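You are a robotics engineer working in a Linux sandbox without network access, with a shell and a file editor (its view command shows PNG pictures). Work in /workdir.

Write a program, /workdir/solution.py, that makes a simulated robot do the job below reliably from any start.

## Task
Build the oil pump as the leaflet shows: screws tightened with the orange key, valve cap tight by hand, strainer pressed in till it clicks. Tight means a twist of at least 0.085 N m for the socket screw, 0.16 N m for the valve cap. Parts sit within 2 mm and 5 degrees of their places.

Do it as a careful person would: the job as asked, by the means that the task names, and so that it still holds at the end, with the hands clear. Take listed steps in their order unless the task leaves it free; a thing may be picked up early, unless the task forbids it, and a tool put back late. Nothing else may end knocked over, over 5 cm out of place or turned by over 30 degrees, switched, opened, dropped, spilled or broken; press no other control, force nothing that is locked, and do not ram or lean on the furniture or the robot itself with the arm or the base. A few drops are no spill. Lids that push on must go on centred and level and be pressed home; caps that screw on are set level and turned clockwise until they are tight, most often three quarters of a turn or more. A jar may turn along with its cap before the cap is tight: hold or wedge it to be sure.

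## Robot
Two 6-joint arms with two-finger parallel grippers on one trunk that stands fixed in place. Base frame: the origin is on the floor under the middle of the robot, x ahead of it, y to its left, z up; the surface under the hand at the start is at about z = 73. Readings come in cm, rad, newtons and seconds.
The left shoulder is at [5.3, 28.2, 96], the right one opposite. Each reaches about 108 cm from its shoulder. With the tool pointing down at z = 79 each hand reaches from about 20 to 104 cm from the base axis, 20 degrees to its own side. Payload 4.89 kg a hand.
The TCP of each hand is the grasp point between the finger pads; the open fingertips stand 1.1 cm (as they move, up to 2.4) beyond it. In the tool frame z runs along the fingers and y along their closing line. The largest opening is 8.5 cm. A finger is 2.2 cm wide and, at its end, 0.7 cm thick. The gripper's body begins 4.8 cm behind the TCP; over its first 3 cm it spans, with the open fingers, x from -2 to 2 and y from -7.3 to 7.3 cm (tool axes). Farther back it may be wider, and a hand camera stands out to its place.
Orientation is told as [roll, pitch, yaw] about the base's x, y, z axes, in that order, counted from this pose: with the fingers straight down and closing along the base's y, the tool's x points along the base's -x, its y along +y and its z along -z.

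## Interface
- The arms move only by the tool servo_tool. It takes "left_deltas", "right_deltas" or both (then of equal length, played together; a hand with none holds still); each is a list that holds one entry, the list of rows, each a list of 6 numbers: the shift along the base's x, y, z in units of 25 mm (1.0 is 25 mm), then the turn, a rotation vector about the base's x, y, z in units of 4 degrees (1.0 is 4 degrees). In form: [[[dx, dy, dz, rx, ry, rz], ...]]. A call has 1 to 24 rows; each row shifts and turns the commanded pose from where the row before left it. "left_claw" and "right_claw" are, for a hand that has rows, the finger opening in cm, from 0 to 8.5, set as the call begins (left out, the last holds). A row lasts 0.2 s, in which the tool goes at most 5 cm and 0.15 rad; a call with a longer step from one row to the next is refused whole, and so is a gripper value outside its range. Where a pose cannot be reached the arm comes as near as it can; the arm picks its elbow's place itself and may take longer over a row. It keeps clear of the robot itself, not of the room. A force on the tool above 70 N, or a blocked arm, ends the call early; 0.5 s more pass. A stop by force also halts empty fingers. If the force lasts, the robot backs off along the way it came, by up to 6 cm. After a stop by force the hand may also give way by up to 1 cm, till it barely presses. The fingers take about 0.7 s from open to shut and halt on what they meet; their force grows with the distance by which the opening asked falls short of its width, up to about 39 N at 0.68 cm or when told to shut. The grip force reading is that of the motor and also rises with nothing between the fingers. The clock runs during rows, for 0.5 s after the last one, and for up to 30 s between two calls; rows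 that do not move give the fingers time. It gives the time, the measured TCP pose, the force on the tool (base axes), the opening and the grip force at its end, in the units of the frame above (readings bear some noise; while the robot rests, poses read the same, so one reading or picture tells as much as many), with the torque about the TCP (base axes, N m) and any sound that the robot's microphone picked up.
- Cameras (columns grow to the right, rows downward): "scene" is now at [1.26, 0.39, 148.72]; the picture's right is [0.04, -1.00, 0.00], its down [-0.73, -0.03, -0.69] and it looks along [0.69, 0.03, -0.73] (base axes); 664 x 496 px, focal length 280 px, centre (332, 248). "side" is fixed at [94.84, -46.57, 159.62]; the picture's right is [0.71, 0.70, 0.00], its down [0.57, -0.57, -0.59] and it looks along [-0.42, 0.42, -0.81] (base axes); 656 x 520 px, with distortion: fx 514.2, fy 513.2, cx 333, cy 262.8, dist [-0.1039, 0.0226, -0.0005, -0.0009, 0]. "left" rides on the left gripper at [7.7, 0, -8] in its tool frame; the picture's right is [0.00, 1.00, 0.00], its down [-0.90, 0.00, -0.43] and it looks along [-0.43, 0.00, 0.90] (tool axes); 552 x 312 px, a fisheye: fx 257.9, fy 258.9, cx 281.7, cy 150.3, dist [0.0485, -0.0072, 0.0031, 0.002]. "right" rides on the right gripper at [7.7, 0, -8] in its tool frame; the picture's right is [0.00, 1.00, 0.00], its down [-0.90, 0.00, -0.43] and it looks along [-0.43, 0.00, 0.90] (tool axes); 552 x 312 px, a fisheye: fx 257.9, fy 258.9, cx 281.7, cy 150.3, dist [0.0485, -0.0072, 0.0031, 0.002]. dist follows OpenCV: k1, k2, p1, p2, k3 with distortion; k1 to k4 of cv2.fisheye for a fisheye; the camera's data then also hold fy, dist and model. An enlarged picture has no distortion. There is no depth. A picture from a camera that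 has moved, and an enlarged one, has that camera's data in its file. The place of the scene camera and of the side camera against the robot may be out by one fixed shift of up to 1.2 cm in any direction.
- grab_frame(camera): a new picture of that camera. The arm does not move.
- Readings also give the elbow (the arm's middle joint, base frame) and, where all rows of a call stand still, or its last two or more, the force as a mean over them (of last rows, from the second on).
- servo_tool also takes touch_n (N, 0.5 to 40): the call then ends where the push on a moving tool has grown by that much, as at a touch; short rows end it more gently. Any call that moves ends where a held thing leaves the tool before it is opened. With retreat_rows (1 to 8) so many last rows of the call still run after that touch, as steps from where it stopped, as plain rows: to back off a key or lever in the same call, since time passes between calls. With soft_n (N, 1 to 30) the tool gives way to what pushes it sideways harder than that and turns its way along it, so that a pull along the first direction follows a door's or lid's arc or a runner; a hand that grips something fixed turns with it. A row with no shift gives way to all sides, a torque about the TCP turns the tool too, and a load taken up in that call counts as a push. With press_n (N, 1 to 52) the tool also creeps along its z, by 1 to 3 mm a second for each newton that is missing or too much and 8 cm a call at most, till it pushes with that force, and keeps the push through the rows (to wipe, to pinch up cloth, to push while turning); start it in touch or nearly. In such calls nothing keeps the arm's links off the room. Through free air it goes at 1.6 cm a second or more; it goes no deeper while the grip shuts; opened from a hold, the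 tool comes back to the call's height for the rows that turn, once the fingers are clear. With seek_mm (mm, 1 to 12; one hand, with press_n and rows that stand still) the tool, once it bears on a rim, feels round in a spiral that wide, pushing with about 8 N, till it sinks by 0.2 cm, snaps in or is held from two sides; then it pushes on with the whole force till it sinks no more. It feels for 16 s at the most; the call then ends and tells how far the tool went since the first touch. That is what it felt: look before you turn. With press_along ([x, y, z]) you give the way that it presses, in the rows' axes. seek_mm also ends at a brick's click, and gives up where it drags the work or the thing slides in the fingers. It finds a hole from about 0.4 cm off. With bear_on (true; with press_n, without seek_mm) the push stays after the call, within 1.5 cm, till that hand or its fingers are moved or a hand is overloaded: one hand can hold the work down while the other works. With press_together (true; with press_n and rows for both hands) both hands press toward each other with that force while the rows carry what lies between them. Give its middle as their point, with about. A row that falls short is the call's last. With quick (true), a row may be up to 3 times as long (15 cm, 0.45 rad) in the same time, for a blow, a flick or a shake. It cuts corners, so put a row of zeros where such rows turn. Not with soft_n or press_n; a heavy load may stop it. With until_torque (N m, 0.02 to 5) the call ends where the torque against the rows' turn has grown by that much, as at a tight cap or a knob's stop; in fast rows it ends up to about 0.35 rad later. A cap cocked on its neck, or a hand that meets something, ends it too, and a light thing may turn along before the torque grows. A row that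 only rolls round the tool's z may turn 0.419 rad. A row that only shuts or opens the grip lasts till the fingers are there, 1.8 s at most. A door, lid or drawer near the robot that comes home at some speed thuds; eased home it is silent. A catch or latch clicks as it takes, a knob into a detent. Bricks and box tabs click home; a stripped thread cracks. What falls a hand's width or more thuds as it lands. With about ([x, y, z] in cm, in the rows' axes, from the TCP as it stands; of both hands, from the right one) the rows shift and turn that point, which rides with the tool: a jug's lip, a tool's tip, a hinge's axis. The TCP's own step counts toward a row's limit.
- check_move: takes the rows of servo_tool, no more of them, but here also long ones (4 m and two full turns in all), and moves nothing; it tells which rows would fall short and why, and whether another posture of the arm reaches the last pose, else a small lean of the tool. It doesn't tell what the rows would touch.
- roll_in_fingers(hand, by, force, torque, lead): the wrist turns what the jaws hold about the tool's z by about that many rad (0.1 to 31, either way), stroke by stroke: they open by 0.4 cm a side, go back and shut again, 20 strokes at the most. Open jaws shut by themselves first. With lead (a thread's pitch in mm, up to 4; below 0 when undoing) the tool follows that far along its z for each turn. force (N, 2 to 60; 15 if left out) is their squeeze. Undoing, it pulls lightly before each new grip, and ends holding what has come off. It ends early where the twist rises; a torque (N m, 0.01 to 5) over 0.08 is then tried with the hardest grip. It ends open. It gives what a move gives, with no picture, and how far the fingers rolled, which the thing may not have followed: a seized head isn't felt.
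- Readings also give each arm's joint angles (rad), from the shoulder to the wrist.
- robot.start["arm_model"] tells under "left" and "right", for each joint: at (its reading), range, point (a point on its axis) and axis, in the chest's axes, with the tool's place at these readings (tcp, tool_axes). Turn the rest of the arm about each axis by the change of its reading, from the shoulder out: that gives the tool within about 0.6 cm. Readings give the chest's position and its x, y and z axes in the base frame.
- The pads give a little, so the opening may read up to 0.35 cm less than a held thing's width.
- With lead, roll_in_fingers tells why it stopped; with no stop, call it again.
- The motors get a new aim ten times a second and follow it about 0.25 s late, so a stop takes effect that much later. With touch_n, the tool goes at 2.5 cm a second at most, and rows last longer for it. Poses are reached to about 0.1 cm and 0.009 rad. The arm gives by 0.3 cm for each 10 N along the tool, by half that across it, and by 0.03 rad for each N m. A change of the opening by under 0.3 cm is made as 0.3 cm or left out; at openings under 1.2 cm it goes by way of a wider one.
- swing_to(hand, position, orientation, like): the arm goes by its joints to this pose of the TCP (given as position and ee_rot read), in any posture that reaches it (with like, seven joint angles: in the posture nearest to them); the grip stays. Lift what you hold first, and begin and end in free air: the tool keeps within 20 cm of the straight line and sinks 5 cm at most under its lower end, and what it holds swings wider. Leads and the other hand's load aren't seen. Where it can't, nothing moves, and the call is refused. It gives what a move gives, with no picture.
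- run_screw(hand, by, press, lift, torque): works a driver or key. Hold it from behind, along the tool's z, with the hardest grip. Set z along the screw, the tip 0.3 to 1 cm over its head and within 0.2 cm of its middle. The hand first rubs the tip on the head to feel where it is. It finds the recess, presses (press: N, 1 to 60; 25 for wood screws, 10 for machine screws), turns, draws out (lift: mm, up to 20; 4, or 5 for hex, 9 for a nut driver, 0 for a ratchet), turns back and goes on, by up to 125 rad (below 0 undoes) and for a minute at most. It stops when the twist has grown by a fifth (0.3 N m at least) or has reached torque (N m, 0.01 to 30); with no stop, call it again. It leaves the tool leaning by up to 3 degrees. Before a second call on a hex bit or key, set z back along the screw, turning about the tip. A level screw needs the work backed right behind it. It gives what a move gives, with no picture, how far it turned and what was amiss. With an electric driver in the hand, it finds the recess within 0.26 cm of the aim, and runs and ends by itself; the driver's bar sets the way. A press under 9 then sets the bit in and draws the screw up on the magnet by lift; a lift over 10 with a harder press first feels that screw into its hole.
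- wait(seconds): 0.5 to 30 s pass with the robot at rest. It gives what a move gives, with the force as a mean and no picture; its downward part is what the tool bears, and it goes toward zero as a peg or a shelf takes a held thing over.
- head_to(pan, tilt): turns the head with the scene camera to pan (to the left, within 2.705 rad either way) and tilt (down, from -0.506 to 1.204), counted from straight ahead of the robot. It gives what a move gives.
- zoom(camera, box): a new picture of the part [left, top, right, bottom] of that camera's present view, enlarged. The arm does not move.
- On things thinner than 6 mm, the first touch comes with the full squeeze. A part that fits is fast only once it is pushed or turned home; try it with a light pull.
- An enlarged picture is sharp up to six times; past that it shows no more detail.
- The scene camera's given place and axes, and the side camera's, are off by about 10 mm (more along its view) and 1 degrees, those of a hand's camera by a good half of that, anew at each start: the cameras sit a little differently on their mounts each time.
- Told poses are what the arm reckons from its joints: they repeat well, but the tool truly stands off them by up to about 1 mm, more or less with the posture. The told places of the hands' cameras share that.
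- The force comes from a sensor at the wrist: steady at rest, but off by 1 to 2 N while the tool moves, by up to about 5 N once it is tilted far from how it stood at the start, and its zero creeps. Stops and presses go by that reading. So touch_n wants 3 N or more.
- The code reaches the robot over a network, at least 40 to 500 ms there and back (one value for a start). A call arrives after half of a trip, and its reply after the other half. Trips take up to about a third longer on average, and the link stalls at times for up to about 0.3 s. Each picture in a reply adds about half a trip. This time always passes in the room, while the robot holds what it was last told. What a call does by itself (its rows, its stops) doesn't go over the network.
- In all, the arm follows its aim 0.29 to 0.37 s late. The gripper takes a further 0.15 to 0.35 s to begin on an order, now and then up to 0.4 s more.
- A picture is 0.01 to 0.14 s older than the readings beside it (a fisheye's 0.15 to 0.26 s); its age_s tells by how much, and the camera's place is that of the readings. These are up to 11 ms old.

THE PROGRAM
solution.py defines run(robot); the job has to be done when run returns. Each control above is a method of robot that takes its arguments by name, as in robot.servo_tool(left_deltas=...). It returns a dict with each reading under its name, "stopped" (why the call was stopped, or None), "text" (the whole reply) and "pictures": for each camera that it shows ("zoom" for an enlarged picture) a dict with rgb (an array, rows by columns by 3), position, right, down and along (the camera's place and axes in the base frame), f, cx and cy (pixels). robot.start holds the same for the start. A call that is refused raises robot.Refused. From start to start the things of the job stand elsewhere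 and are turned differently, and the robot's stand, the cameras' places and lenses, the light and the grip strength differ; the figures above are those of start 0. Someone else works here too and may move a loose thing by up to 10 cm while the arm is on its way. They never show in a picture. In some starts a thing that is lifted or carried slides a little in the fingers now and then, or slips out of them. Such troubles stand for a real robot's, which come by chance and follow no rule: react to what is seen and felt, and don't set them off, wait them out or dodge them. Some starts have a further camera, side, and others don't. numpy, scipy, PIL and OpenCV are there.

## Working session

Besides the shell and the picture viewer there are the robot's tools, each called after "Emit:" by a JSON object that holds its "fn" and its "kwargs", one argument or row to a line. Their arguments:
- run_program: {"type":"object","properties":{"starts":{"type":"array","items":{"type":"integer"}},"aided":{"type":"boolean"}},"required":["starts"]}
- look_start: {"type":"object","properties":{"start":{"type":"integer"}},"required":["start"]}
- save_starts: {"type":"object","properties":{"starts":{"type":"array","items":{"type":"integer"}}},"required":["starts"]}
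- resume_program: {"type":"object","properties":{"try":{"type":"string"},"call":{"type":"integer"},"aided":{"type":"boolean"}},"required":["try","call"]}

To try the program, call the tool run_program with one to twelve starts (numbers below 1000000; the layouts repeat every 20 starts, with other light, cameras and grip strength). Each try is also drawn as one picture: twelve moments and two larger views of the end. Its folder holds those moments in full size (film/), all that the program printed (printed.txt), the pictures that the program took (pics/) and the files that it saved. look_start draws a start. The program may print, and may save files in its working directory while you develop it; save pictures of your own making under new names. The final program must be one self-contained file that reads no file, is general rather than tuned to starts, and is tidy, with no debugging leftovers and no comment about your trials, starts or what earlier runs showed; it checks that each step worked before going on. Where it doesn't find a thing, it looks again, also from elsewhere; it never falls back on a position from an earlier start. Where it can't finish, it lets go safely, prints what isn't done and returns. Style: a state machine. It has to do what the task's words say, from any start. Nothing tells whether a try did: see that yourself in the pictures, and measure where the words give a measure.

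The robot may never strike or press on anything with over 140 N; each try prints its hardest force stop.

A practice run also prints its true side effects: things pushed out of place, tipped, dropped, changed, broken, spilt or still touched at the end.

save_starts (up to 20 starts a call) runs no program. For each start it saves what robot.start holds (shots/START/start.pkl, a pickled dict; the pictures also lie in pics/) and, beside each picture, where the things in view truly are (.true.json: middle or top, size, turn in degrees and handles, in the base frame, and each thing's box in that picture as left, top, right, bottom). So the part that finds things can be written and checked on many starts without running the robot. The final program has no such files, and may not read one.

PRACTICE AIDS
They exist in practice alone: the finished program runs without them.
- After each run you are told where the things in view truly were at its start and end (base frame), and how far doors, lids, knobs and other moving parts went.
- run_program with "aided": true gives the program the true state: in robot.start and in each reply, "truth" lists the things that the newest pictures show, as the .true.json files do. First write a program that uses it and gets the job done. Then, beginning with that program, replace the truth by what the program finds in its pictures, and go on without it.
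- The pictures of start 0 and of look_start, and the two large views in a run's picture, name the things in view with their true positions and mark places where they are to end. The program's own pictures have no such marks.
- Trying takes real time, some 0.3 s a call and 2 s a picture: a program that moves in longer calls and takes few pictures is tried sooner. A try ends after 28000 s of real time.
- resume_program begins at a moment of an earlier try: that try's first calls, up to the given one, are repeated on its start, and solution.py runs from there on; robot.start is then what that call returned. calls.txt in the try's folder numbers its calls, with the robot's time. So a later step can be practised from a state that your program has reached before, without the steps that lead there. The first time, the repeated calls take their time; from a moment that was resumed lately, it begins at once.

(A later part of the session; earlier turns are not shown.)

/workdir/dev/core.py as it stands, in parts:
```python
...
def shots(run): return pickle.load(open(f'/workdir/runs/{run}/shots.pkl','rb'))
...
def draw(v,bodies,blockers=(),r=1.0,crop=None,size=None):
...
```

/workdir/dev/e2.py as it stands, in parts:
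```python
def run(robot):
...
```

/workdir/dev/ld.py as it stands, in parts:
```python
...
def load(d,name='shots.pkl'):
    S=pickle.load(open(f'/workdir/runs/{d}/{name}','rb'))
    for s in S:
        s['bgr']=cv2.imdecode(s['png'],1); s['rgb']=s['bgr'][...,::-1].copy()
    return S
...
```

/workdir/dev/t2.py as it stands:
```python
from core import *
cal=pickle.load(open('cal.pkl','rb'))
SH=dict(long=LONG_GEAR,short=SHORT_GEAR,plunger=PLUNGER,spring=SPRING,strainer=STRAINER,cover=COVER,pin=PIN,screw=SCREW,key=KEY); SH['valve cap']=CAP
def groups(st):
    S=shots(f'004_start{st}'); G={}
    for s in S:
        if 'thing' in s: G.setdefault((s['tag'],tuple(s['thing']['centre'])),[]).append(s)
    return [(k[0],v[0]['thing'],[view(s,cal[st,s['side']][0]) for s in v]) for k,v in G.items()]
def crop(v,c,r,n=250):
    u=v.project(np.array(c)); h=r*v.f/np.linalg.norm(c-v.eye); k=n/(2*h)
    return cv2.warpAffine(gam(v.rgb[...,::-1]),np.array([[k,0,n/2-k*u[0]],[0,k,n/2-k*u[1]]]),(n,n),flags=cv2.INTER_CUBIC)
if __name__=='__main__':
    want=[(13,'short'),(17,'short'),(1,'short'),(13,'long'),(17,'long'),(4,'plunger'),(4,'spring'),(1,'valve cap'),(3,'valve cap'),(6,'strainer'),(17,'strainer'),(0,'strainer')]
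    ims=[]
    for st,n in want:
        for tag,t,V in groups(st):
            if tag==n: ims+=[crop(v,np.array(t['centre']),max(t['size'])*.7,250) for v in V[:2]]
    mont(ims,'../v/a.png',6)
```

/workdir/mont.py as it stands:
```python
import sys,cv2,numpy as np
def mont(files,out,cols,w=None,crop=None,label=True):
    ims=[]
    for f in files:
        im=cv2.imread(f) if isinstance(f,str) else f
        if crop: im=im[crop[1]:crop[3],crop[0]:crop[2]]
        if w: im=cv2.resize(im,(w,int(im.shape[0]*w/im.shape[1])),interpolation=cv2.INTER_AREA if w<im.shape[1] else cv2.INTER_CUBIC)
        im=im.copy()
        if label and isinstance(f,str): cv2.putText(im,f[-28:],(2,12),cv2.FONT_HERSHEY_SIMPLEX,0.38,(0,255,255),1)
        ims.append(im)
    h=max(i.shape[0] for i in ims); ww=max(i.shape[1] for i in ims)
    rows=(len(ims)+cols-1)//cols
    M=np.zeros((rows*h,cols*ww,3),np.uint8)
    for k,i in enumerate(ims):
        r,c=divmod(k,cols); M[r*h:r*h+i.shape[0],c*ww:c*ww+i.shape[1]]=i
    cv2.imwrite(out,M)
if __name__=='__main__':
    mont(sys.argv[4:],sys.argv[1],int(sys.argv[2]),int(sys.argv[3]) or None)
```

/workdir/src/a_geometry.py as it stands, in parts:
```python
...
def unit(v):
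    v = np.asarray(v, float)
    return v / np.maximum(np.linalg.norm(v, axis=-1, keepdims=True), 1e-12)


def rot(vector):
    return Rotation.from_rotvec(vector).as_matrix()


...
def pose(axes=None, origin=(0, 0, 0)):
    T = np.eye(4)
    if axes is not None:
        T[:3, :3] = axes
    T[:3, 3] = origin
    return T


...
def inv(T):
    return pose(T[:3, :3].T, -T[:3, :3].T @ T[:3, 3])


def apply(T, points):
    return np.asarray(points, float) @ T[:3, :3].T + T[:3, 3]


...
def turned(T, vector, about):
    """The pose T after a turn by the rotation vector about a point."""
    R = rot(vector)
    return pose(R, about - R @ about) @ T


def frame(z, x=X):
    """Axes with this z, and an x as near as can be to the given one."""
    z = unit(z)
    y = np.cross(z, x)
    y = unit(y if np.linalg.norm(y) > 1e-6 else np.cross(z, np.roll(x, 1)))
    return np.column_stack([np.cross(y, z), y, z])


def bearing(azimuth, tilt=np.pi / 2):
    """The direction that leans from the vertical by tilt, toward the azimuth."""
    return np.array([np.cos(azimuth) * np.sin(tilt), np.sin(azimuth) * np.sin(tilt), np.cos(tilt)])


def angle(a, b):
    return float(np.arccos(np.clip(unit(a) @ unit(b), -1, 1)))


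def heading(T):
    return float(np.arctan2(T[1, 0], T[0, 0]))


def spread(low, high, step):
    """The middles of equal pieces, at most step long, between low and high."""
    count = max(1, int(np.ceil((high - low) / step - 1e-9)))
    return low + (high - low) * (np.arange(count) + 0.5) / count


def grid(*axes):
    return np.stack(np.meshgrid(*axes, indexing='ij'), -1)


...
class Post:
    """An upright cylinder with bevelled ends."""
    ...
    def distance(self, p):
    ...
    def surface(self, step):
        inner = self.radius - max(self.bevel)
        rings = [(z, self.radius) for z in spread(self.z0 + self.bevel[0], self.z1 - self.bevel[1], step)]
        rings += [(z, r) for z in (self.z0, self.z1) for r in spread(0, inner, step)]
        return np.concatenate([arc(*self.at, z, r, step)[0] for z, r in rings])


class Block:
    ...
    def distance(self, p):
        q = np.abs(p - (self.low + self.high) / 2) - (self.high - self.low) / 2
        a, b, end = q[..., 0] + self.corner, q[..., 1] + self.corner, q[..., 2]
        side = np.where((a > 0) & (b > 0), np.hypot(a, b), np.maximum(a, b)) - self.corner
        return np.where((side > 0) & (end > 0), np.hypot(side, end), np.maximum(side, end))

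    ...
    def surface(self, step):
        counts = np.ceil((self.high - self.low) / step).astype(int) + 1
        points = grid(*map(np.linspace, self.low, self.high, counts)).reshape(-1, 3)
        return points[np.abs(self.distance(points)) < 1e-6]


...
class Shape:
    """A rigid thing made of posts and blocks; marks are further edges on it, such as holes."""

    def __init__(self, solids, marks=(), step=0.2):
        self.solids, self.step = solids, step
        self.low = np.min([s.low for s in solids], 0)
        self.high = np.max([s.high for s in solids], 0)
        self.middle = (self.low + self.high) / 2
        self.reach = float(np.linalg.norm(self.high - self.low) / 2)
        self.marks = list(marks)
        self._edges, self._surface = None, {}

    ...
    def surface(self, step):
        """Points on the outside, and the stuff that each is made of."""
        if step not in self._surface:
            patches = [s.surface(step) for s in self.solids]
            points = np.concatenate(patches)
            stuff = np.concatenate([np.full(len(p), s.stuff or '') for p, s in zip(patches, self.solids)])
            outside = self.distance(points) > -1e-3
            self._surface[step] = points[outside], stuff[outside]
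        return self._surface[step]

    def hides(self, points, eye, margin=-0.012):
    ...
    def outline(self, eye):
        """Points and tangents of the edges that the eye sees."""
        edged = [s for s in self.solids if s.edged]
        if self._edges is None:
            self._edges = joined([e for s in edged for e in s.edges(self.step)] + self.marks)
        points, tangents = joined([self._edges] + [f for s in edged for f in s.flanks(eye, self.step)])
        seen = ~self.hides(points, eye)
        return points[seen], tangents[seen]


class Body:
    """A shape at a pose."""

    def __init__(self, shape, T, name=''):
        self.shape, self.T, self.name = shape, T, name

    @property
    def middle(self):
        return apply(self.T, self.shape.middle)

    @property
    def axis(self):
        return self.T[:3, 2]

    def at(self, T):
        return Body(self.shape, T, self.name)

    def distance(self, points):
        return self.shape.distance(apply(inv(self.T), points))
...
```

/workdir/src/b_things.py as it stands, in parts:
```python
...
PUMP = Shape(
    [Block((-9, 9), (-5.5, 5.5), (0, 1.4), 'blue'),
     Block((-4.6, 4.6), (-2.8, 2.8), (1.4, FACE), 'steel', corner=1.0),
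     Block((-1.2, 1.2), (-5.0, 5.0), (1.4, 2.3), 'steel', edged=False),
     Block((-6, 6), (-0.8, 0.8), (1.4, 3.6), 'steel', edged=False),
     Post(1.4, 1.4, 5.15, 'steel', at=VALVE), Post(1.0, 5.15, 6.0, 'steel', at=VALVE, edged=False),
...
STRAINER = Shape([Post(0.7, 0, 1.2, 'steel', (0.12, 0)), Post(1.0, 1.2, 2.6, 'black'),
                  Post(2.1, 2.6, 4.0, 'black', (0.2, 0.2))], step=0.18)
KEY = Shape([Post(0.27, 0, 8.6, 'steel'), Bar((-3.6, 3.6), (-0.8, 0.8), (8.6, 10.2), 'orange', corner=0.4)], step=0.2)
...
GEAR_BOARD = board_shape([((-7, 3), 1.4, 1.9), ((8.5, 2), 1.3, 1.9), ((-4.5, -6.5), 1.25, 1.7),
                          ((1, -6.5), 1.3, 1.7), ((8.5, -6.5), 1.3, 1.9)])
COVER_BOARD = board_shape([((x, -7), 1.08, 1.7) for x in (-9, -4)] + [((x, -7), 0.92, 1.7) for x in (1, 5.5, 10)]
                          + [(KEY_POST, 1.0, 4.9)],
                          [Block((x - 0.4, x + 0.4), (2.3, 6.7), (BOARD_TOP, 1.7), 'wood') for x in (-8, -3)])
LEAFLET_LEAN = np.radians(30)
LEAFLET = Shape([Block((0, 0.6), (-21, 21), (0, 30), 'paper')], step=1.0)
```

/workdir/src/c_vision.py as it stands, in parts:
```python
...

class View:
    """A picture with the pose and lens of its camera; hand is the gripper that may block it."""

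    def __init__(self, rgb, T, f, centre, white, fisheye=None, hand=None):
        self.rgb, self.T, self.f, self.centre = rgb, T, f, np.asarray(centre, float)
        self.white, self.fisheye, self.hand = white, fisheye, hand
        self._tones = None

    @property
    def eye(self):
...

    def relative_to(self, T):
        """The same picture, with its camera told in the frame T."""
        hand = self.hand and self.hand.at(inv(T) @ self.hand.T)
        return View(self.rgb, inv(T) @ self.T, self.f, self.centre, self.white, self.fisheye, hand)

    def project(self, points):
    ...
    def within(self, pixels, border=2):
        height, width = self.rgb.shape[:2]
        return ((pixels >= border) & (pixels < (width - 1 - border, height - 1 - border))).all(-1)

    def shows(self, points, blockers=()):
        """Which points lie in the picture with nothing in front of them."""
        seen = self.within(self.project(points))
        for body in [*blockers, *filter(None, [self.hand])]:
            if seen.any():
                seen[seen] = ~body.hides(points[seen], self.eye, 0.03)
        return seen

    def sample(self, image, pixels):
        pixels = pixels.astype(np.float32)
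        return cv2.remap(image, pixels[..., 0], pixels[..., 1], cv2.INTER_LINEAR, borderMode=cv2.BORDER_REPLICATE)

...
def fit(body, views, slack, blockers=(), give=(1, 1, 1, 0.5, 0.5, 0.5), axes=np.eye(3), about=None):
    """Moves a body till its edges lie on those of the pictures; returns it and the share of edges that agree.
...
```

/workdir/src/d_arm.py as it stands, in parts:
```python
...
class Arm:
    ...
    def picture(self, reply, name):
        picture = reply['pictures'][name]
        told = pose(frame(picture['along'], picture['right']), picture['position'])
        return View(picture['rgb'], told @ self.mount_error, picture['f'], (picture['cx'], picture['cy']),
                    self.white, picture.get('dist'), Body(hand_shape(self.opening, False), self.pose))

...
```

```bash
cd /workdir; python3 - <<'E'
s=open('src/c_vision.py').read()
s=s.replace('''class View:
''','''# Each stuff's log(red / green) and log(blue / green), counted from the mat's, and how widely these scatter.
HUES = {'mat': (0, 0, 0.04, 0.04), 'wood': (0.34, -0.23, 0.06, 0.08), 'shade': (0.46, -0.42, 0.07, 0.09),
        'blue': (-0.06, 0.25, 0.06, 0.07), 'steel': (0.14, 0.06, 0.055, 0.1), 'brass': (0.45, -0.95, 0.16, 0.25),
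        'green': (-0.4, -0.22, 0.12, 0.1), 'red': (1.1, -0.08, 0.3, 0.13), 'orange': (0.9, -0.78, 0.1, 0.2)}


class View:
''')
s=s.replace("        self._tones = None\n","        self._tones, self._stuffs, self._clear = None, None, None\n",1)
s=s.replace('''    def relative_to(self, T):''','''    def likeness(self, stuff):
        """For each pixel, how likely it shows this stuff."""
        if self._stuffs is None:
            logs = np.log((cv2.GaussianBlur(self.rgb.astype(np.float32), (0, 0), 0.9) + 3) / np.float32(self.white))
            red, green, blue = cv2.split(logs)
            odds = {name: (1 + (((red - green - u) / du) ** 2 + ((blue - green - v) / dv) ** 2) / 6) ** -4 / (du * dv) ** 0.5
                    for name, (u, v, du, dv) in HUES.items()}
            total = sum(odds.values())
            share = {name: value / total for name, value in odds.items()}
            share['wood'] += share.pop('shade')
            around = ndimage.percentile_filter(cv2.resize(green, (32, 32), interpolation=cv2.INTER_AREA), 60, 13)
            dark = np.clip((cv2.resize(around, green.shape[::-1]) - green - 0.35) / 0.4, 0, 1)
            share['black'] = dark * (share['steel'] + share['blue'] + 0.4 * (share['mat'] + share['wood']))
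            share['paper'] = share['steel'] * (green > -0.1)
            share['steel'] *= 1 - 0.7 * dark
            self._stuffs = {name: (255 * value).astype(np.uint8) for name, value in share.items()}
        return self._stuffs[stuff] / np.float32(255)

    def silhouette(self, bodies):
        """A mask of the pixels that the bodies cover."""
        mask = np.zeros(self.rgb.shape[:2], np.uint8)
        for body in bodies:
            for solid in body.shape.solids:
                points = apply(body.T, solid.surface(0.3 * np.linalg.norm(solid.high - solid.low)))
                points = points[apply(inv(self.T), points)[:, 2] > 1]
                if len(points) > 2:
                    corners = np.clip(self.project(points), -4000, 4000).round().astype(np.int32)
                    cv2.fillConvexPoly(mask, cv2.convexHull(corners), 1)
        return mask

    def relative_to(self, T):''')
s=s.replace("self._tones, self._stuffs, self._clear = None, None, None","self._tones, self._stuffs = None, None")
s=s.replace('''        pixels = pixels.astype(np.float32)
        return cv2.remap(''','''        pixels = np.clip(pixels, -9, 9999).astype(np.float32)
        return cv2.remap(''')
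open('src/c_vision.py','w').write(s)
s=open('src/a_geometry.py').read()
s=s.replace('''        rings = [(z, self.radius) for z in spread(self.z0 + self.bevel[0], self.z1 - self.bevel[1], step)]
''','''        low, high = self.z0 + self.bevel[0], self.z1 - self.bevel[1]
        rings = [(z, self.radius) for z in np.linspace(low, high, int((high - low) / step) + 2)]
''')
s=s.replace('''        return points[np.abs(self.distance(points)) < 1e-6]''','''        return points[((points == self.low) | (points == self.high)).any(1)]''')
s=s.replace('''        """Points on the outside, and the stuff that each is made of."""
        if step not in self._surface:
            patches = [s.surface(step) for s in self.solids]
            points = np.concatenate(patches)
            stuff = np.concatenate([np.full(len(p), s.stuff or '') for p, s in zip(patches, self.solids)])
            outside = self.distance(points) > -1e-3
            self._surface[step] = points[outside], stuff[outside]
        return self._surface[step]
''','''        """Points on the outside."""
        if step not in self._surface:
            points = np.concatenate([s.surface(step) for s in self.solids])
            self._surface[step] = points[self.distance(points) > -1e-3]
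        return self._surface[step]
''')
s=s.replace("self._edges, self._surface = None, {}","self._edges, self._surface, self._looks = None, {}, {}")
s=s.replace('''        return points[seen], tangents[seen]


class Body:''','''        return points[seen], tangents[seen]

    def look(self, way):
        """How the shape looks from a direction: its outline, and by stuff the points on it and around it."""
        key = tuple(np.round(unit(way) * 9).astype(int))
        if key not in self._looks:
            axes, line = frame(key), np.linspace(-1, 1, 33) * self.reach
            rays = self.middle + grid(1.2 * line, 1.2 * line, -line).reshape(-1, len(line), 3) @ axes.T
            gaps = np.array([s.distance(rays) for s in self.solids])
            gap = gaps.min(0)
            first = np.arange(len(rays)), np.maximum(gap, 0).argmin(1)
            stuff = np.array([s.stuff for s in self.solids])[gaps.argmin(0)[first]]
            nearest = gap.min(1) / self.reach
            on, around = nearest < -0.03, (nearest > 0.07) & (nearest < 0.18)
            patches = {name: (rays[first][on & (stuff == name)], rays[first][around & (stuff == name)])
                       for name in set(stuff[on])}
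            self._looks[key] = self.outline(self.middle + 25 * axes[:, 2]), patches
        return self._looks[key]


class Body:''')
s=s.replace('''    def __init__(self, solids, marks=(), step=0.2):
        self.solids, self.step = solids, step''','''    def __init__(self, solids, marks=(), step=0.2):
        self.solids, self.step = solids, step
        self.round = all(isinstance(s, Post) and not s.at.any() for s in solids)''')
open('src/a_geometry.py','w').write(s)
s=open('src/b_things.py').read()
s=s.replace("Post(2.1, 2.6, 4.0, 'black', (0.2, 0.2))], step=0.18)","Post(2.1, 2.6, 4.0, 'black', (0.2, 0.2)), Post(1.8, 3.7, 4.005, 'steel', edged=False)], step=0.18)")
open('src/b_things.py','w').write(s)
E
cat > src/e_search.py <<'E'


# -------------------------------------------------------------------- search

class Patch:
    """The part of a view around a point, resampled so that a shape has a standard size in it."""

    def __init__(self, view, shape, centre, span):
        self.shape, self.eye, self.scale = shape, view.eye, 26 / shape.reach
        self.axes, self.far = frame(centre - view.eye), np.linalg.norm(centre - view.eye)
        self.span = int(span * self.scale) + 1
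        self.half = self.span + 42
        line = np.arange(-self.half, self.half + 1) / self.scale
        pixels = view.project(centre + grid(line, line) @ self.axes[:, :2].T)
        blur = max(0.3, 0.6 * np.linalg.norm(pixels[self.half, self.half] - pixels[self.half, self.half + 1]))
        clear = view.within(pixels) & (view.sample(view.silhouette(filter(None, [view.hand])), pixels) == 0)
        self.shown = clear[self.half - 20:self.half + 21, self.half - 20:self.half + 21].mean()

        tones = cv2.GaussianBlur(view.sample(cv2.GaussianBlur(view.tones, (0, 0), blur), pixels), (0, 0), 0.8)
        down, right = np.gradient(tones, axis=(0, 1))
        power = (down ** 2 + right ** 2).sum(2) + 0.009 ** 2
        maps = {'straight': (down ** 2 - right ** 2).sum(2) / power, 'slanted': 2 * (down * right).sum(2) / power}
        maps.update({s.stuff: view.sample(view.likeness(s.stuff), pixels) for s in shape.solids})
        size = 2 * self.span + 1
        self.windows = {name: sliding_window_view(cv2.GaussianBlur(np.float32(image * clear), (0, 0), 0.7), (size, size))
                        for name, image in maps.items()}

    def place(self, points):
        c = (points - self.eye) @ self.axes
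        return c[..., :2] / c[..., 2:] * self.far * self.scale

    def gather(self, name, points):
        index = np.clip(self.place(points).round().astype(int) + 42, 0, 84)
        return self.windows[name][index[:, 0], index[:, 1]]

    def scores(self, axes, middle):
        """How well the shape, turned so, matches at each shift in the picture."""
        if self.shape.round:
            axes = frame(axes[:, 2], self.eye - middle)
        T = pose(axes, middle - axes @ self.shape.middle)
        (points, tangents), patches = self.shape.look((self.eye - middle) @ axes)
        points, tangents = apply(T, points[::2]), tangents[::2] @ axes.T
        along = self.place(points + 0.01 * tangents) - self.place(points)
        weights = np.linalg.norm(along, axis=1)
        a, b = (along / (weights[:, None] + 1e-9)).T
        edges = (np.tensordot(weights * (b * b - a * a), self.gather('straight', points), 1)
                 - np.tensordot(weights * 2 * a * b, self.gather('slanted', points), 1)) / weights.sum()
        colour = 0.0
        for side, weight in ((0, 1.0), (1, -0.8)):
            samples = [self.gather(name, apply(T, patch[side][::2])) for name, patch in patches.items()]
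            colour = colour + weight * np.concatenate(samples).mean(0)
        return edges + 0.6 * colour


def attitudes(shape):
    """The ways in which a part may be turned."""
    if not shape.round:
        return [rot(a * Z) @ rot(flip * X) for a in spread(0, 2 * np.pi, 0.2) for flip in (0, np.pi)]
    tilts = np.radians([0, 14, 28, 45, 63, 78, 90, 104, 122, 145, 180])
    return [frame(bearing(a, tilt)) for tilt in tilts for a in spread(0, 2 * np.pi, 0.25 / max(np.sin(tilt), 0.01))]


def scan(shape, views, centre, span, ground=None, turns=None, keep=1):
    """Tries a shape in all attitudes near a point; returns the best as (score, body).

    With the height of the ground given, the shape is taken to rest on it or on something low.
    """
    patches = [Patch(view, shape, centre, 1.3 * span + 0.4) for view in views if view.within(view.project(centre))]
    patches = [patch for patch in patches if patch.shown > 0.6]
    if not patches:
        return []
    stride = max(0.06 * shape.reach, span / 9)
    line = np.arange(-int(span / stride), int(span / stride) + 1) * stride
    rises = line if ground is None else np.arange(0, 1.8, stride)
    hull, lookups, found = shape.surface(0.5) - shape.middle, {}, []
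    for axes in turns or attitudes(shape):
        lift = 0 if ground is None else round((ground - (hull @ axes[2]).min() - centre[2]) / stride)
        if lift not in lookups:
            places = centre + grid(line, line, rises + lift * stride).reshape(-1, 3)
            lookups[lift] = places, [p.place(places).round().astype(int) + p.span + 1 for p in patches]
        places, indices = lookups[lift]
        total = sum(np.pad(patch.scores(axes, centre), 1)[tuple(np.clip(index, 0, 2 * patch.span + 2).T)]
                    for patch, index in zip(patches, indices)) / len(patches)
        found.append((float(total.max()), Body(shape, pose(axes, places[total.argmax()] - axes @ shape.middle))))
    best = []
    for score, body in sorted(found, key=lambda pair: -pair[0]):
        if len(best) < keep and all(angle(body.axis, other.axis) > 0.5 or not shape.round for _, other in best):
            best.append((score, body))
    return best


def colour_match(body, views, blockers=()):
    """How far the pictures show the body's colours within its outline and other ones around it."""
    sums, counts = np.zeros(2), np.zeros(2)
    for view in views:
        axes = frame(body.axis, view.eye - body.middle) if body.shape.round else body.T[:3, :3]
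        T = pose(axes, body.T[:3, 3])
        for stuff, sides in body.shape.look((view.eye - body.middle) @ axes)[1].items():
            for side, points in enumerate(sides):
                points = apply(T, points)
                points = points[view.shows(points, blockers)]
                if len(points):
                    sums[side] += view.sample(view.likeness(stuff), view.project(points)[None]).sum()
                    counts[side] += len(points)
    return float(sums / np.maximum(counts, 1) @ (1, -0.8))


def recognise(shape, views, centre, span, ground=None, turns=None, blockers=()):
    """The best fitting pose of a shape near a point, as (evidence, body)."""
    found = [(0.0, None)]
    for _, guess in scan(shape, views, centre, span, ground, turns, keep=4):
        body, edges = fit(guess, views, 0.13 * shape.reach, blockers)
        found.append((edges + 0.5 * colour_match(body, views, blockers), body))
    return max(found, key=lambda pair: pair[0])


def blobs(views, stuff, radius, ground, known, count):
    """The places on the table where the pictures most agree on a spot of this stuff and size."""
    eye = np.mean([view.eye for view in views], 0)
    level = grid(np.arange(-40, 40, 0.3) + eye[0], np.arange(-45, 45, 0.3) + eye[1], [ground])[:, :, 0]
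    spots = []
    for view in views:
        clear = 1 - view.silhouette([*known, *filter(None, [view.hand])])
        size = 0.6 * radius * np.mean(view.f) / (view.eye[2] - ground)
        image = view.likeness(stuff) * clear
        spots.append((cv2.GaussianBlur(image, (0, 0), size) - cv2.blur(image, (int(6 * size),) * 2), clear))
    heats = []
    rises = np.array([0.4, 1.2, 2.0, 2.8])
    for rise in rises:
        total, seen = 0.0, 0.0
        for view, (spot, clear) in zip(views, spots):
            pixels = view.project(level + rise * Z)
            shown = view.within(pixels, 6) * view.sample(clear, pixels)
            total, seen = total + shown * np.sqrt(np.maximum(view.sample(spot, pixels), 0)), seen + shown
        heats.append(total / (seen + 0.3))
    heat = np.max(heats, 0)
    peaks = np.argwhere((heat == ndimage.maximum_filter(heat, int(2 * (radius + 0.6) / 0.3))) & (heat > 0.15))
    peaks = sorted(map(tuple, peaks), key=lambda peak: -heat[peak])[:count]
    return [level[peak] + rises[np.argmax([h[peak] for h in heats])] * Z for peak in peaks]


def mat_colour(view, ground):
    """The mat's colour in this camera, taken where it does not gleam."""
    pixels = view.project(grid(np.arange(36.0, 85), np.arange(-45.0, 50), [ground])[:, :, 0])
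    logs = np.log(view.sample(cv2.GaussianBlur(view.rgb, (0, 0), 1), pixels)[view.within(pixels)] + 3.0)
    red, green, blue = logs.T
    logs = logs[(green > red) & (green > blue) & (2 * green - red - blue < 0.5)]
    return np.exp(np.median(logs[logs[:, 1] < np.median(logs[:, 1])], 0))


class Plan:
    """The pictures laid on a level plane."""
    STEP = 0.4

    def __init__(self, views, height):
        self.places = grid(np.arange(15, 115, self.STEP), np.arange(-85, 90, self.STEP), [height])[:, :, 0]
        self.layers = []
        for view in views:
            pixels = view.project(self.places)
            shown = view.within(pixels, 8) & (view.sample(view.silhouette([view.hand]), pixels) == 0)
            self.layers.append((view, pixels, shown / np.linalg.norm(self.places - view.eye, axis=-1) ** 4))

    def share(self, stuff):
        total = sum(weight * view.sample(view.likeness(stuff), pixels) for view, pixels, weight in self.layers)
        return np.float32(total / (sum(weight for _, _, weight in self.layers) + 1e-15))

    def slab(self, image, shape, yaws, ground):
        """Lays the shape's first block where the image is brightest under it and darkest around it."""
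        block = shape.solids[0]
        line = np.arange(-50, 51) * self.STEP
        found = []
        for yaw in yaws:
            gap = block.distance(grid(line, line, [block.high[2]])[:, :, 0] @ rot(yaw * Z))
            inside, around = gap < 1e-6, (gap > 0.4) & (gap < 2)
            heat = cv2.filter2D(image, -1, np.float32(inside / inside.sum() - 0.6 * around / around.sum()))
            x, y, _ = self.places[np.unravel_index(heat.argmax(), heat.shape)]
            found.append((float(heat.max()), Body(shape, pose(rot(yaw * Z), (x, y, ground)))))
        return max(found, key=lambda pair: pair[0])
E
cd dev; cat > t11.py <<'E'
from t2 import *
P=pickle.load(open('poses.pkl','rb'))
BL=dict(long=('steel',1.5),short=('black',1.5),plunger=('steel',.5),spring=('red',.6),strainer=('black',1.8),cover=('green',2.8),pin=('brass',.45),screw=('black',.5)); BL['valve cap']=('brass',1.5)
def setup(st):
    S=shots(f'004_start{st}'); W={}
    for s in S[:2]: W[s['side']]=mat_colour(view(s,cal[st,s['side']][0]),73)
    return S,lambda s:view(s,cal[st,s['side']][0],W[s['side']])
def bench(S,vw):
    V=[vw(s) for s in S[:2]]; pl=Plan(V,74); wood=pl.share('wood'); Yp=pl.places[...,1]
    sp,pump=pl.slab(pl.share('blue'),PUMP,spread(0,np.pi,.06),73)
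    bs=[pl.slab(wood*(sg*(Yp-pump.T[1,3])>0),sh,spread(-.3,.3,.03)-np.pi/2,73) for sg,sh in((1,GEAR_BOARD),(-1,COVER_BOARD))]
    pl=Plan(V,73); mat=pl.share('mat'); Xp=pl.places[:,0,0]; Yp=Yp[0]
    back=min(b.T[0,3] for _,b in bs)
    strip=mat[(Xp>back-30)&(Xp<back-16)].mean(0); ys=Yp[ndimage.minimum_filter1d(strip,5)>.5]
    paper=pl.share('paper')*(Xp>back+10)[:,None]*(np.abs(Yp-pump.T[1,3])<45)
    paper=ndimage.binary_opening(ndimage.binary_closing(paper>.5,np.ones((1,9))),np.ones((2,25)))
    foot=np.argmax(paper.sum(1)*.4>25); run=Yp[paper[foot:foot+4].any(0)]
    return pump,bs,ys.min(),ys.max(),Body(LEAFLET,pose(rot(LEAFLET_LEAN*Y),(Xp[foot],(run.min()+run.max())/2,73))),np.ptp(run),sp
if __name__=='__main__':
  for st in map(int,sys.argv[1:]):
    S,vw=setup(st); t0=time.time(); pump,bs,y0,y1,lf,wd,sp=bench(S,vw)
    key=np.array([t for s in S if s['truth'] for t in s['truth'] if 'key' in t['name']][0]['centre']); o=key-[75,-29,79]
    T=cal[st,'left'][1]
    V=[vw(s) for s in S if s['tag'] in('survey','overview')]; l2,a=fit(lf,V,1.2,give=(2,2,.01,1e-4,.01,.02),about=np.zeros(3))
    print(st,'pump %.2f'%sp,(pump.T-T)[:2,3],'%.0f'%np.degrees(heading(inv(T)@pump.T)),[('%.2f'%s,(b.T[:2,3]-o[:2]).round(1).tolist()) for s,b in bs],'%.1f %.1f'%(y0-o[1],y1-o[1]),'leaflet',lf.T[:2,3]-o[:2],'%.0f'%wd,l2.T[:2,3]-o[:2],'%.2f %.1fs'%(a,time.time()-t0))
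E
python3 t11.py 0 1 2 3 4 6 7 9 12 13 16 17
```

```text
0 pump 0.48 [-0.072  0.07 ] -180 [('0.90', [71.0, 28.4]), ('0.81', [70.6, -22.0])] -57.2 65.2 leaflet [85.8  8.8] 42 [85.752  8.947] 0.63 0.8s
1 pump 0.46 [-0.166  0.082] -180 [('0.93', [71.0, 29.4]), ('0.84', [71.0, -21.4])] -57.0 65.4 leaflet [87.8 -0.8] 32 [87.714 -1.273] 0.27 0.8s
2 pump 0.51 [-0.193  0.166] -1 [('0.90', [70.0, 30.4]), ('0.83', [70.8, -21.6])] -56.8 65.2 leaflet [87.6 11.4] 42 [87.583 11.384] 0.60 0.7s
3 pump 0.45 [-0.409 -0.309] 179 [('0.90', [68.9, 25.6]), ('0.82', [70.5, -22.4])] -60.8 62.0 leaflet [85.3 -0.2] 42 [85.371  0.144] 0.49 0.7s
4 pump 0.50 [-0.109 -0.115] -180 [('0.89', [68.2, 28.0]), ('0.84', [71.0, -22.0])] -57.6 65.2 leaflet [87.  -1.4] 42 [86.625 -1.587] 0.46 0.7s
6 pump 0.52 [-0.2   -0.122] 2 [('0.91', [70.0, 29.8]), ('0.80', [70.8, -21.4])] -57.0 65.4 leaflet [87.6  3.8] 42 [87.581  3.73 ] 0.44 0.8s
7 pump 0.54 [-0.305 -0.148] 0 [('0.90', [70.7, 28.6]), ('0.81', [70.3, -21.8])] -56.2 65.8 leaflet [86.7  3.8] 42 [86.713  3.949] 0.54 0.8s
9 pump 0.47 [-0.101 -0.112] -178 [('0.90', [71.0, 27.4]), ('0.81', [71.0, -21.8])] -47.0 65.4 leaflet [87.  4.] 42 [86.947  3.956] 0.58 0.8s
12 pump 0.51 [-0.092 -0.237] -180 [('0.89', [71.0, 28.4]), ('0.82', [71.0, -22.0])] -57.6 65.2 leaflet [86.2  4.2] 42 [86.039  4.283] 0.67 0.7s
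13 pump 0.48 [-0.073  0.318] 0 [('0.91', [71.4, 29.8]), ('0.84', [71.0, -21.8])] -57.0 65.4 leaflet [87.  -7.2] 30 [86.611 -7.241] 0.27 0.7s
16 pump 0.50 [-0.148 -0.059] 1 [('0.92', [70.2, 30.2]), ('0.79', [71.0, -21.8])] -57.4 65.4 leaflet [85.8 13.2] 46 [85.615 12.696] 0.37 0.7s
17 pump 0.51 [-0.01  -0.268] -180 [('0.93', [71.4, 30.0]), ('0.84', [70.6, -22.0])] -52.0 65.2 leaflet [88.2  4.6] 40 [88.203  5.604] 0.68 0.7s
```

```bash
cd /workdir/dev; cat > t12.py <<'E'
from t11 import *
def raised(b): return Body(Shape(b.shape.solids[1:]),b.T)
for st in map(int,sys.argv[1:]):
    S,vw=setup(st); pump,bs,y0,y1,lf,wd,sp=bench(S,vw); pump=Body(PUMP,cal[st,'left'][1])
    truth=[(tag,Body(SH[tag],T)) for s,tag,t,T,a in P if s==st]
    t0=time.time(); line=''
    for side,kinds,b in(('left',('long','short','plunger','spring','valve cap','strainer'),bs[0][1]),('right',('cover','pin','screw'),bs[1][1])):
        V=[vw(s) for s in S if s['tag']=='survey' and s['side']==side and s.get('dist') is None]
        b=fit(b,V,1.,give=(1,1,.1,1e-4,1e-4,.1))[0]
        known=[raised(pump),lf,raised(b)]+[x for g,x in truth if g=='key']
        for k in kinds:
            tr=[x for g,x in truth if g==k]; res=[]
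            for i,c in enumerate(blobs(V,*BL[k],73,known,8 if k in('screw','pin','plunger','spring') else 4)):
                r=scan(SH[k],V,c,.4*SH[k].reach+.3,73)
                if r:
                    d=min(np.linalg.norm(r[0][1].middle-x.middle) for x in tr)
                    x=min(tr,key=lambda x:np.linalg.norm(r[0][1].middle-x.middle))
                    res.append((r[0][0],d,i,np.degrees(angle(x.axis,r[0][1].axis))))
            good=[r for r in res if r[1]<1.2]; bad=[r for r in res if r[1]>=1.2]
            line+=' %s'%k[-5:]+''.join(' %.2f(#%d,%.1f,%.0f)'%(r[0],r[2],r[1],r[3]) for r in good)+(' MISS' if len(good)<len(tr) else '')+' x%.2f |'%max([r[0] for r in bad]+[0])
    print(st,line,'%.0fs'%(time.time()-t0),flush=True)
E
(python3 t12.py 0 1 2 3 4 6 > /tmp/a.txt 2>&1 & python3 t12.py 7 9 12 13 16 17 > /tmp/b.txt 2>&1; wait; cat /tmp/a.txt /tmp/b.txt)
```

```text
0  long 0.75(#0,0.3,0) x0.72 | short 0.90(#0,0.4,8) x0.62 | unger 0.70(#0,0.6,0) x0.91 | pring 1.25(#0,0.4,179) x0.66 | e cap 1.12(#0,0.2,1) x0.00 | ainer MISS x0.82 | cover 1.45(#0,0.6,169) x0.51 | pin 1.04(#0,0.2,0) 1.02(#1,0.2,0) x0.58 | screw 0.80(#0,0.2,0) 0.72(#1,0.5,0) 0.92(#2,0.2,4) 0.83(#3,0.1,6) x0.74 | 19s
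1  long 0.68(#1,0.4,0) x0.75 | short 0.66(#0,0.4,10) x0.59 | unger 0.60(#1,0.8,28) x0.71 | pring 1.37(#0,0.3,180) x0.84 | e cap 1.31(#0,0.1,5) x0.00 | ainer MISS x0.71 | cover 1.43(#0,0.5,172) x0.51 | pin 1.07(#0,0.2,179) 1.04(#1,0.1,179) x0.61 | screw 0.99(#0,0.1,5) 0.99(#1,0.1,3) 0.91(#4,0.1,2) x0.87 | 16s
2  long 0.72(#1,0.3,0) x0.75 | short 0.97(#0,0.2,2) x0.54 | unger 0.77(#0,0.3,0) x0.69 | pring 1.31(#0,0.2,0) x0.68 | e cap 1.31(#0,0.6,13) x0.58 | ainer MISS x0.81 | cover 1.44(#0,1.1,169) x0.50 | pin 0.94(#0,0.3,178) 1.02(#1,0.2,1) x0.58 | screw 0.84(#0,0.5,26) 0.86(#1,0.3,17) 0.80(#2,0.3,28) x0.63 | 18s
3  long 0.61(#1,0.8,0) x0.73 | short 0.84(#2,0.5,179) x0.66 | unger 0.65(#0,0.3,0) x0.65 | pring 1.35(#0,0.4,0) x0.70 | e cap 1.27(#0,0.2,13) x0.00 | ainer MISS x0.72 | cover 1.47(#0,0.8,169) x0.50 | pin 1.07(#0,0.2,179) 1.03(#1,0.4,1) x0.60 | screw 1.00(#0,0.2,13) 0.86(#1,0.0,2) 0.83(#2,0.3,7) x0.82 | 16s
4  long 0.58(#1,0.3,1) x0.71 | short 0.93(#0,0.2,0) x0.53 | unger 0.83(#0,0.7,8) x0.66 | pring 1.16(#0,0.3,3) 1.29(#1,0.4,177) x0.66 | e cap 1.20(#0,0.1,1) x0.49 | ainer MISS x0.78 | cover 1.35(#0,1.0,169) 1.29(#1,1.0,169) x0.50 | pin 1.03(#0,0.3,0) 1.13(#1,0.2,1) x0.58 | screw 0.95(#0,0.1,2) 0.94(#1,0.2,5) 0.95(#4,0.1,1) x0.68 | 17s
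6  long 0.67(#0,0.5,0) x0.59 | short 0.82(#1,0.3,1) x0.73 | unger 0.62(#1,0.7,28) x0.88 | pring 1.29(#0,0.2,2) x0.69 | e cap 1.41(#0,0.2,1) x0.00 | ainer 0.74(#0,0.6,8) x0.68 | cover 1.44(#0,0.7,169) x0.51 | pin 1.09(#0,0.4,179) 0.99(#1,0.2,1) x0.60 | screw 0.95(#0,0.1,3) 0.94(#1,0.1,7) 0.90(#3,0.2,6) x0.65 | 17s
7  long 0.74(#0,0.5,0) x0.61 | short 0.93(#1,0.5,1) x0.76 | unger 0.84(#1,0.2,0) x0.94 | pring 1.32(#0,0.1,179) x0.77 | e cap 1.33(#0,0.2,0) x0.00 | ainer 0.71(#0,0.2,8) x0.84 | cover 1.27(#0,0.3,172) x0.50 | pin 1.01(#0,0.1,179) 1.02(#1,0.1,1) x0.59 | screw 0.88(#0,0.3,51) 0.82(#1,0.1,5) 0.95(#4,0.2,1) x0.74 | 19s
9  long 0.61(#0,0.6,0) x0.74 | short 0.86(#0,0.1,1) x0.59 | unger 0.73(#0,0.1,0) x0.68 | pring 1.33(#0,0.2,0) x0.69 | e cap 1.33(#0,0.1,14) x0.00 | ainer MISS x0.72 | cover 1.34(#1,0.6,168) x1.29 | pin 1.05(#0,0.1,1) 1.00(#1,0.3,0) x0.59 | screw 0.93(#0,0.3,3) 1.04(#1,0.2,0) 0.87(#2,0.4,3) 0.87(#3,0.4,4) x0.68 | 18s
12  long 0.73(#1,0.2,0) x0.73 | short 0.95(#0,0.2,179) x0.62 | unger 0.81(#0,0.1,0) x0.66 | pring 1.27(#0,0.1,177) 1.27(#1,0.1,3) x0.74 | e cap 1.23(#0,0.1,13) x0.41 | ainer MISS x0.85 | cover 1.33(#0,0.2,170) x0.52 | pin 1.09(#0,0.1,1) 1.08(#1,0.0,179) x0.56 | screw 0.84(#0,0.2,9) 0.85(#1,0.2,7) 0.94(#2,0.3,6) 0.78(#3,0.2,9) x0.62 | 17s
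13  long 0.65(#1,0.2,3) x0.76 | short 0.94(#0,0.6,16) x0.57 | unger 0.65(#1,0.2,1) x1.03 | pring 1.21(#0,0.1,180) x0.67 | e cap 1.26(#0,0.1,1) x0.52 | ainer MISS x0.87 | cover 1.37(#0,0.4,168) x0.49 | pin 1.09(#5,0.3,179) MISS x0.59 | screw 0.84(#0,0.2,9) 0.95(#1,0.3,4) 0.82(#3,0.3,13) x0.65 | 17s
16  long MISS x0.70 | short 0.79(#3,0.1,0) x0.57 | unger 0.68(#1,0.1,0) x0.74 | pring 1.34(#0,0.0,179) x0.78 | e cap 1.32(#0,0.5,0) x0.00 | ainer MISS x0.68 | cover 1.18(#0,0.5,170) x0.51 | pin 0.98(#0,0.2,1) 1.11(#1,0.2,1) x0.60 | screw 0.89(#0,0.2,12) 0.94(#1,0.3,6) 0.86(#3,0.1,14) x0.59 | 16s
17  long 0.87(#0,0.1,10) x0.62 | short 0.70(#0,0.6,33) x0.79 | unger 0.64(#4,0.1,0) x0.88 | pring 1.31(#0,0.2,179) x0.66 | e cap 1.31(#0,0.1,0) x0.54 | ainer 0.74(#1,0.2,6) x0.65 | cover 1.29(#0,0.7,180) x0.51 | pin 1.02(#0,0.2,179) MISS x0.59 | screw 0.93(#0,0.1,7) 0.93(#1,0.2,2) 0.91(#4,0.1,3) x0.77 | 17s
```

```bash
cd /workdir; python3 - <<'E'
s=open('src/c_vision.py').read()
s=s.replace('''            dark = np.clip((cv2.resize(around, green.shape[::-1]) - green - 0.35) / 0.4, 0, 1)
''','''            lighter = green - cv2.resize(around, green.shape[::-1])
            dark, bright = np.clip((-lighter - 0.35) / 0.4, 0, 1), np.clip((lighter - 0.25) / 0.3, 0, 1)
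''').replace("share['steel'] *= 1 - 0.7 * dark","share['steel'] *= 1 - 0.6 * dark - 0.6 * bright\n            share['grey'] = np.minimum(share['steel'] + share['black'], 1)")
open('src/c_vision.py','w').write(s)
s=open('src/e_search.py').read()
s=s.replace('''        image = view.likeness(stuff) * clear
        spots.append((cv2.GaussianBlur(image, (0, 0), size) - cv2.blur(image, (int(6 * size),) * 2), clear))
''','''        down, right = np.gradient(cv2.GaussianBlur(view.likeness(stuff) * clear, (0, 0), size))
        (a, b), (_, c) = np.gradient(down), np.gradient(right)
        spots.append((size ** 2 * np.sqrt(np.maximum(a * c - b * b, 0)) * (a < 0), clear))
''').replace("size = 0.6 * radius","size = 0.75 * radius").replace("rises = np.array([0.4, 1.2, 2.0, 2.8])","rises = np.arange(0.4, 1.5 + 2 * radius, 0.7)").replace("(heat > 0.15)","(heat > 0.1)")
s=s.replace("for flip in (0, np.pi)]","for flip in (0,)]")
open('src/e_search.py','w').write(s)
E
cd dev; cat > t12.py <<'E'
from t11 import *
BL=dict(long=('grey',1.6),short=('grey',1.6),plunger=('steel',.6),spring=('red',.7),strainer=('grey',1.9),cover=('green',3.2),pin=('brass',.55),screw=('black',.55)); BL['valve cap']=('brass',1.5)
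def raised(b): return Body(Shape(b.shape.solids[1:]),b.T)
ims=[]
for st in map(int,sys.argv[2:]):
    S,vw=setup(st); pump,bs,y0,y1,lf,wd,sp=bench(S,vw); pump=Body(PUMP,cal[st,'left'][1])
    truth=[(tag,Body(SH[tag],T)) for s,tag,t,T,a in P if s==st]
    t0=time.time(); line=''
    for side,kinds,b in(('left',('valve cap','strainer','short','long','spring','plunger'),bs[0][1]),('right',('cover','pin','screw'),bs[1][1])):
        V=[vw(s) for s in S if s['tag']=='survey' and s['side']==side and s.get('dist') is None]
        b=fit(b,V,1.,give=(1,1,.1,1e-4,1e-4,.1))[0]
        known=[raised(pump),lf,raised(b)]+[x for g,x in truth if g=='key']
        for k in kinds:
            tr=[x for g,x in truth if g==k]; res=[]
            for i,c in enumerate(blobs(V,*BL[k],73,known,6 if k in('screw','pin','plunger','spring') else 4)):
                e,r=recognise(SH[k],V,c,.4*SH[k].reach+.3,73)
                if r:
                    x=min(tr,key=lambda x:np.linalg.norm(r.middle-x.middle)); d=np.linalg.norm(r.middle-x.middle)
                    res.append((e,d,i,np.degrees(angle(x.axis,r.axis)),r))
            good=[r for r in res if r[1]<1.2]; bad=[r for r in res if r[1]>=1.2]
            line+=' %s'%k[-5:]+''.join(' %.2f(#%d,%.1f,%.0f)'%(r[0],r[2],r[1],r[3]) for r in good)+(' MISS' if len(good)<len(tr) else '')+' x%.2f |'%max([r[0] for r in bad]+[0])
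            show=[x for x in tr if not any(np.linalg.norm(r[4].middle-x.middle)<1.2 for r in good)]+[r[4] for r in bad if r[0]>min([g[0] for g in good]+[9])]
            for x in show:
                for v in [v for v in V if v.within(v.project(x.middle))][:2]:
                    im=draw(v,[x],r=.3,crop=2,size=150); cv2.putText(im,f'{st}{k}'+('MISS' if x in tr else ''),(0,10),0,.4,(0,255,255)); ims.append(im)
            known+=tr
    print(st,line,'%.0fs'%(time.time()-t0),flush=True)
mont(ims,f'../v/{sys.argv[1]}.png',10)
E
(python3 t12.py a 0 1 2 3 4 6 > /tmp/a.txt 2>&1 & python3 t12.py b 7 9 12 13 16 17 > /tmp/b.txt 2>&1; wait; cat /tmp/a.txt /tmp/b.txt); cd ..; python3 mont.py v/c.png 1 0 v/a.png v/b.png
```

```text
0  e cap 1.16(#0,0.1,2) x0.70 | ainer 0.96(#1,0.3,6) x0.59 | short 0.96(#1,0.2,2) x0.53 | long 0.87(#0,0.2,0) x0.68 | pring 1.18(#0,0.3,3) x0.86 | unger 0.79(#0,0.2,1) x0.65 | cover 1.23(#0,0.1,1) x0.22 | pin 0.95(#0,0.1,179) 1.08(#1,0.1,176) x0.76 | screw 0.87(#0,0.1,6) 0.88(#1,0.1,3) 0.90(#2,0.1,4) 0.78(#5,0.2,4) x0.74 | 21s
1  e cap 1.16(#0,0.3,3) x0.00 | ainer 1.01(#0,0.6,16) x0.58 | short 0.91(#0,0.1,4) x0.50 | long 0.98(#0,0.2,0) x0.69 | pring 1.23(#0,0.2,179) x0.94 | unger 0.63(#0,0.2,10) x0.66 | cover 1.30(#0,0.2,0) x0.23 | pin 1.15(#0,0.4,5) 1.15(#1,0.1,1) x0.77 | screw 0.96(#0,0.1,4) 0.97(#1,0.2,5) MISS x0.76 | 18s
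2  e cap 1.16(#0,0.4,6) x0.52 | ainer 1.01(#1,0.6,8) x0.54 | short 0.94(#0,0.2,1) x0.53 | long 0.95(#0,0.2,0) x0.61 | pring 1.14(#0,0.1,178) x1.02 | unger 0.80(#0,0.3,0) x0.64 | cover 1.25(#0,0.1,1) x0.23 | pin 1.06(#0,0.1,2) 1.10(#1,0.2,2) x0.78 | screw 0.84(#0,0.2,10) 0.92(#1,0.1,5) 0.85(#3,0.1,7) x0.66 | 18s
3  e cap 1.23(#0,0.1,7) x0.45 | ainer 1.05(#0,0.2,7) x0.56 | short 1.01(#0,0.3,1) x0.51 | long 0.89(#0,0.2,0) x0.66 | pring 1.31(#0,0.3,2) x0.85 | unger 0.54(#0,0.7,13) x0.55 | cover 1.29(#0,0.1,1) x0.25 | pin 1.05(#0,0.2,179) 1.13(#1,0.4,2) x0.79 | screw 0.97(#0,0.1,5) 0.86(#1,0.1,0) 0.94(#5,0.2,2) x0.79 | 19s
4  e cap 1.15(#0,0.2,1) x0.52 | ainer 1.05(#0,0.4,11) x0.58 | short 1.03(#0,0.2,1) x0.63 | long 0.82(#0,0.1,1) x0.64 | pring 1.16(#0,0.4,176) 1.24(#1,0.2,177) x0.93 | unger 0.71(#0,0.2,173) 0.76(#2,0.4,2) x0.53 | cover 1.33(#0,0.1,1) x0.28 | pin 0.93(#0,0.1,179) 1.19(#1,0.1,2) x0.82 | screw 0.95(#0,0.1,2) 1.01(#3,0.1,4) 0.98(#5,0.2,47) x0.73 | 19s
6  e cap 1.16(#0,0.2,2) x0.00 | ainer 0.88(#0,0.1,0) x0.48 | short 0.83(#0,0.1,0) x0.56 | long 0.85(#0,0.1,1) x0.64 | pring 1.11(#0,0.2,4) x0.86 | unger 0.67(#0,0.4,7) x0.65 | cover 1.25(#0,0.1,1) x0.24 | pin 1.09(#0,0.2,3) 0.94(#1,0.1,179) x0.80 | screw 0.96(#0,0.1,25) 0.93(#1,0.1,4) 0.94(#3,0.1,1) x0.71 | 17s
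7  e cap 1.17(#0,0.1,2) x0.46 | ainer 0.87(#0,0.1,1) x0.54 | short 0.99(#1,0.1,1) x0.51 | long 0.92(#0,0.1,0) x0.68 | pring 1.24(#0,0.4,2) x0.85 | unger 0.83(#0,0.1,1) x0.47 | cover 1.31(#0,0.1,1) x0.25 | pin 1.06(#0,0.2,179) 1.09(#1,0.1,180) x0.81 | screw 0.97(#1,1.0,82) MISS x0.74 | 20s
9  e cap 1.17(#0,0.1,5) x0.45 | ainer 1.06(#0,0.2,3) x0.52 | short 0.93(#0,0.0,1) x0.50 | long 0.83(#0,0.0,1) x0.65 | pring 1.24(#0,0.2,178) x0.96 | unger 0.83(#0,0.1,1) x0.61 | cover 1.31(#0,0.1,0) x0.22 | pin 1.03(#0,0.1,0) 1.03(#1,0.1,1) x0.77 | screw 1.13(#0,0.2,5) 0.91(#1,0.1,1) 0.95(#2,0.1,2) 0.97(#3,0.3,7) x0.73 | 18s
12  e cap 1.22(#0,0.0,7) x0.50 | ainer 1.06(#1,0.2,7) x0.61 | short 0.99(#0,0.1,2) x0.54 | long 0.96(#0,0.0,0) x0.74 | pring 1.27(#0,0.1,177) 1.26(#1,0.1,178) x0.89 | unger 0.93(#0,0.0,1) x0.73 | cover 1.29(#0,0.2,0) x0.26 | pin 1.10(#0,0.0,179) 1.18(#1,0.2,179) x0.78 | screw 1.01(#0,0.2,4) 1.01(#1,0.1,4) 0.99(#2,0.2,4) 1.01(#4,0.2,1) x0.74 | 18s
13  e cap 1.07(#0,0.2,4) x0.44 | ainer 1.08(#0,0.1,1) x0.50 | short 0.89(#0,0.5,12) x0.55 | long 0.85(#0,0.3,2) x0.58 | pring 1.14(#0,0.1,1) x0.83 | unger 0.75(#0,0.1,1) x0.66 | cover 1.28(#0,0.3,0) x0.26 | pin 1.11(#0,0.1,1) 0.70(#4,0.4,3) x0.78 | screw 0.89(#1,0.2,2) 0.87(#3,0.1,8) MISS x0.91 | 19s
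16  e cap 1.17(#0,0.1,5) x0.00 | ainer 1.08(#0,0.3,3) x0.49 | short 0.96(#0,0.2,1) x0.48 | long MISS x0.71 | pring 1.34(#0,0.1,178) x0.93 | unger 0.84(#0,0.2,0) x0.62 | cover 1.26(#0,0.1,0) x0.24 | pin 1.01(#0,0.1,0) 1.15(#1,0.2,1) x0.81 | screw 0.94(#0,0.5,45) 0.93(#1,0.1,5) MISS x0.62 | 17s
17  e cap 1.16(#0,0.1,2) x0.46 | ainer 0.88(#0,0.1,1) x0.54 | short 0.65(#0,0.5,16) x0.60 | long 0.89(#0,0.1,4) x0.76 | pring 1.29(#0,0.1,178) x0.90 | unger 0.73(#1,0.1,1) x0.57 | cover 1.29(#0,0.1,1) x0.25 | pin 1.07(#0,0.1,1) 0.86(#2,0.2,172) 0.86(#3,0.2,8) x0.80 | screw 1.00(#1,0.1,3) 1.02(#2,0.0,1) 0.93(#4,0.1,2) x0.87 | 18s
```

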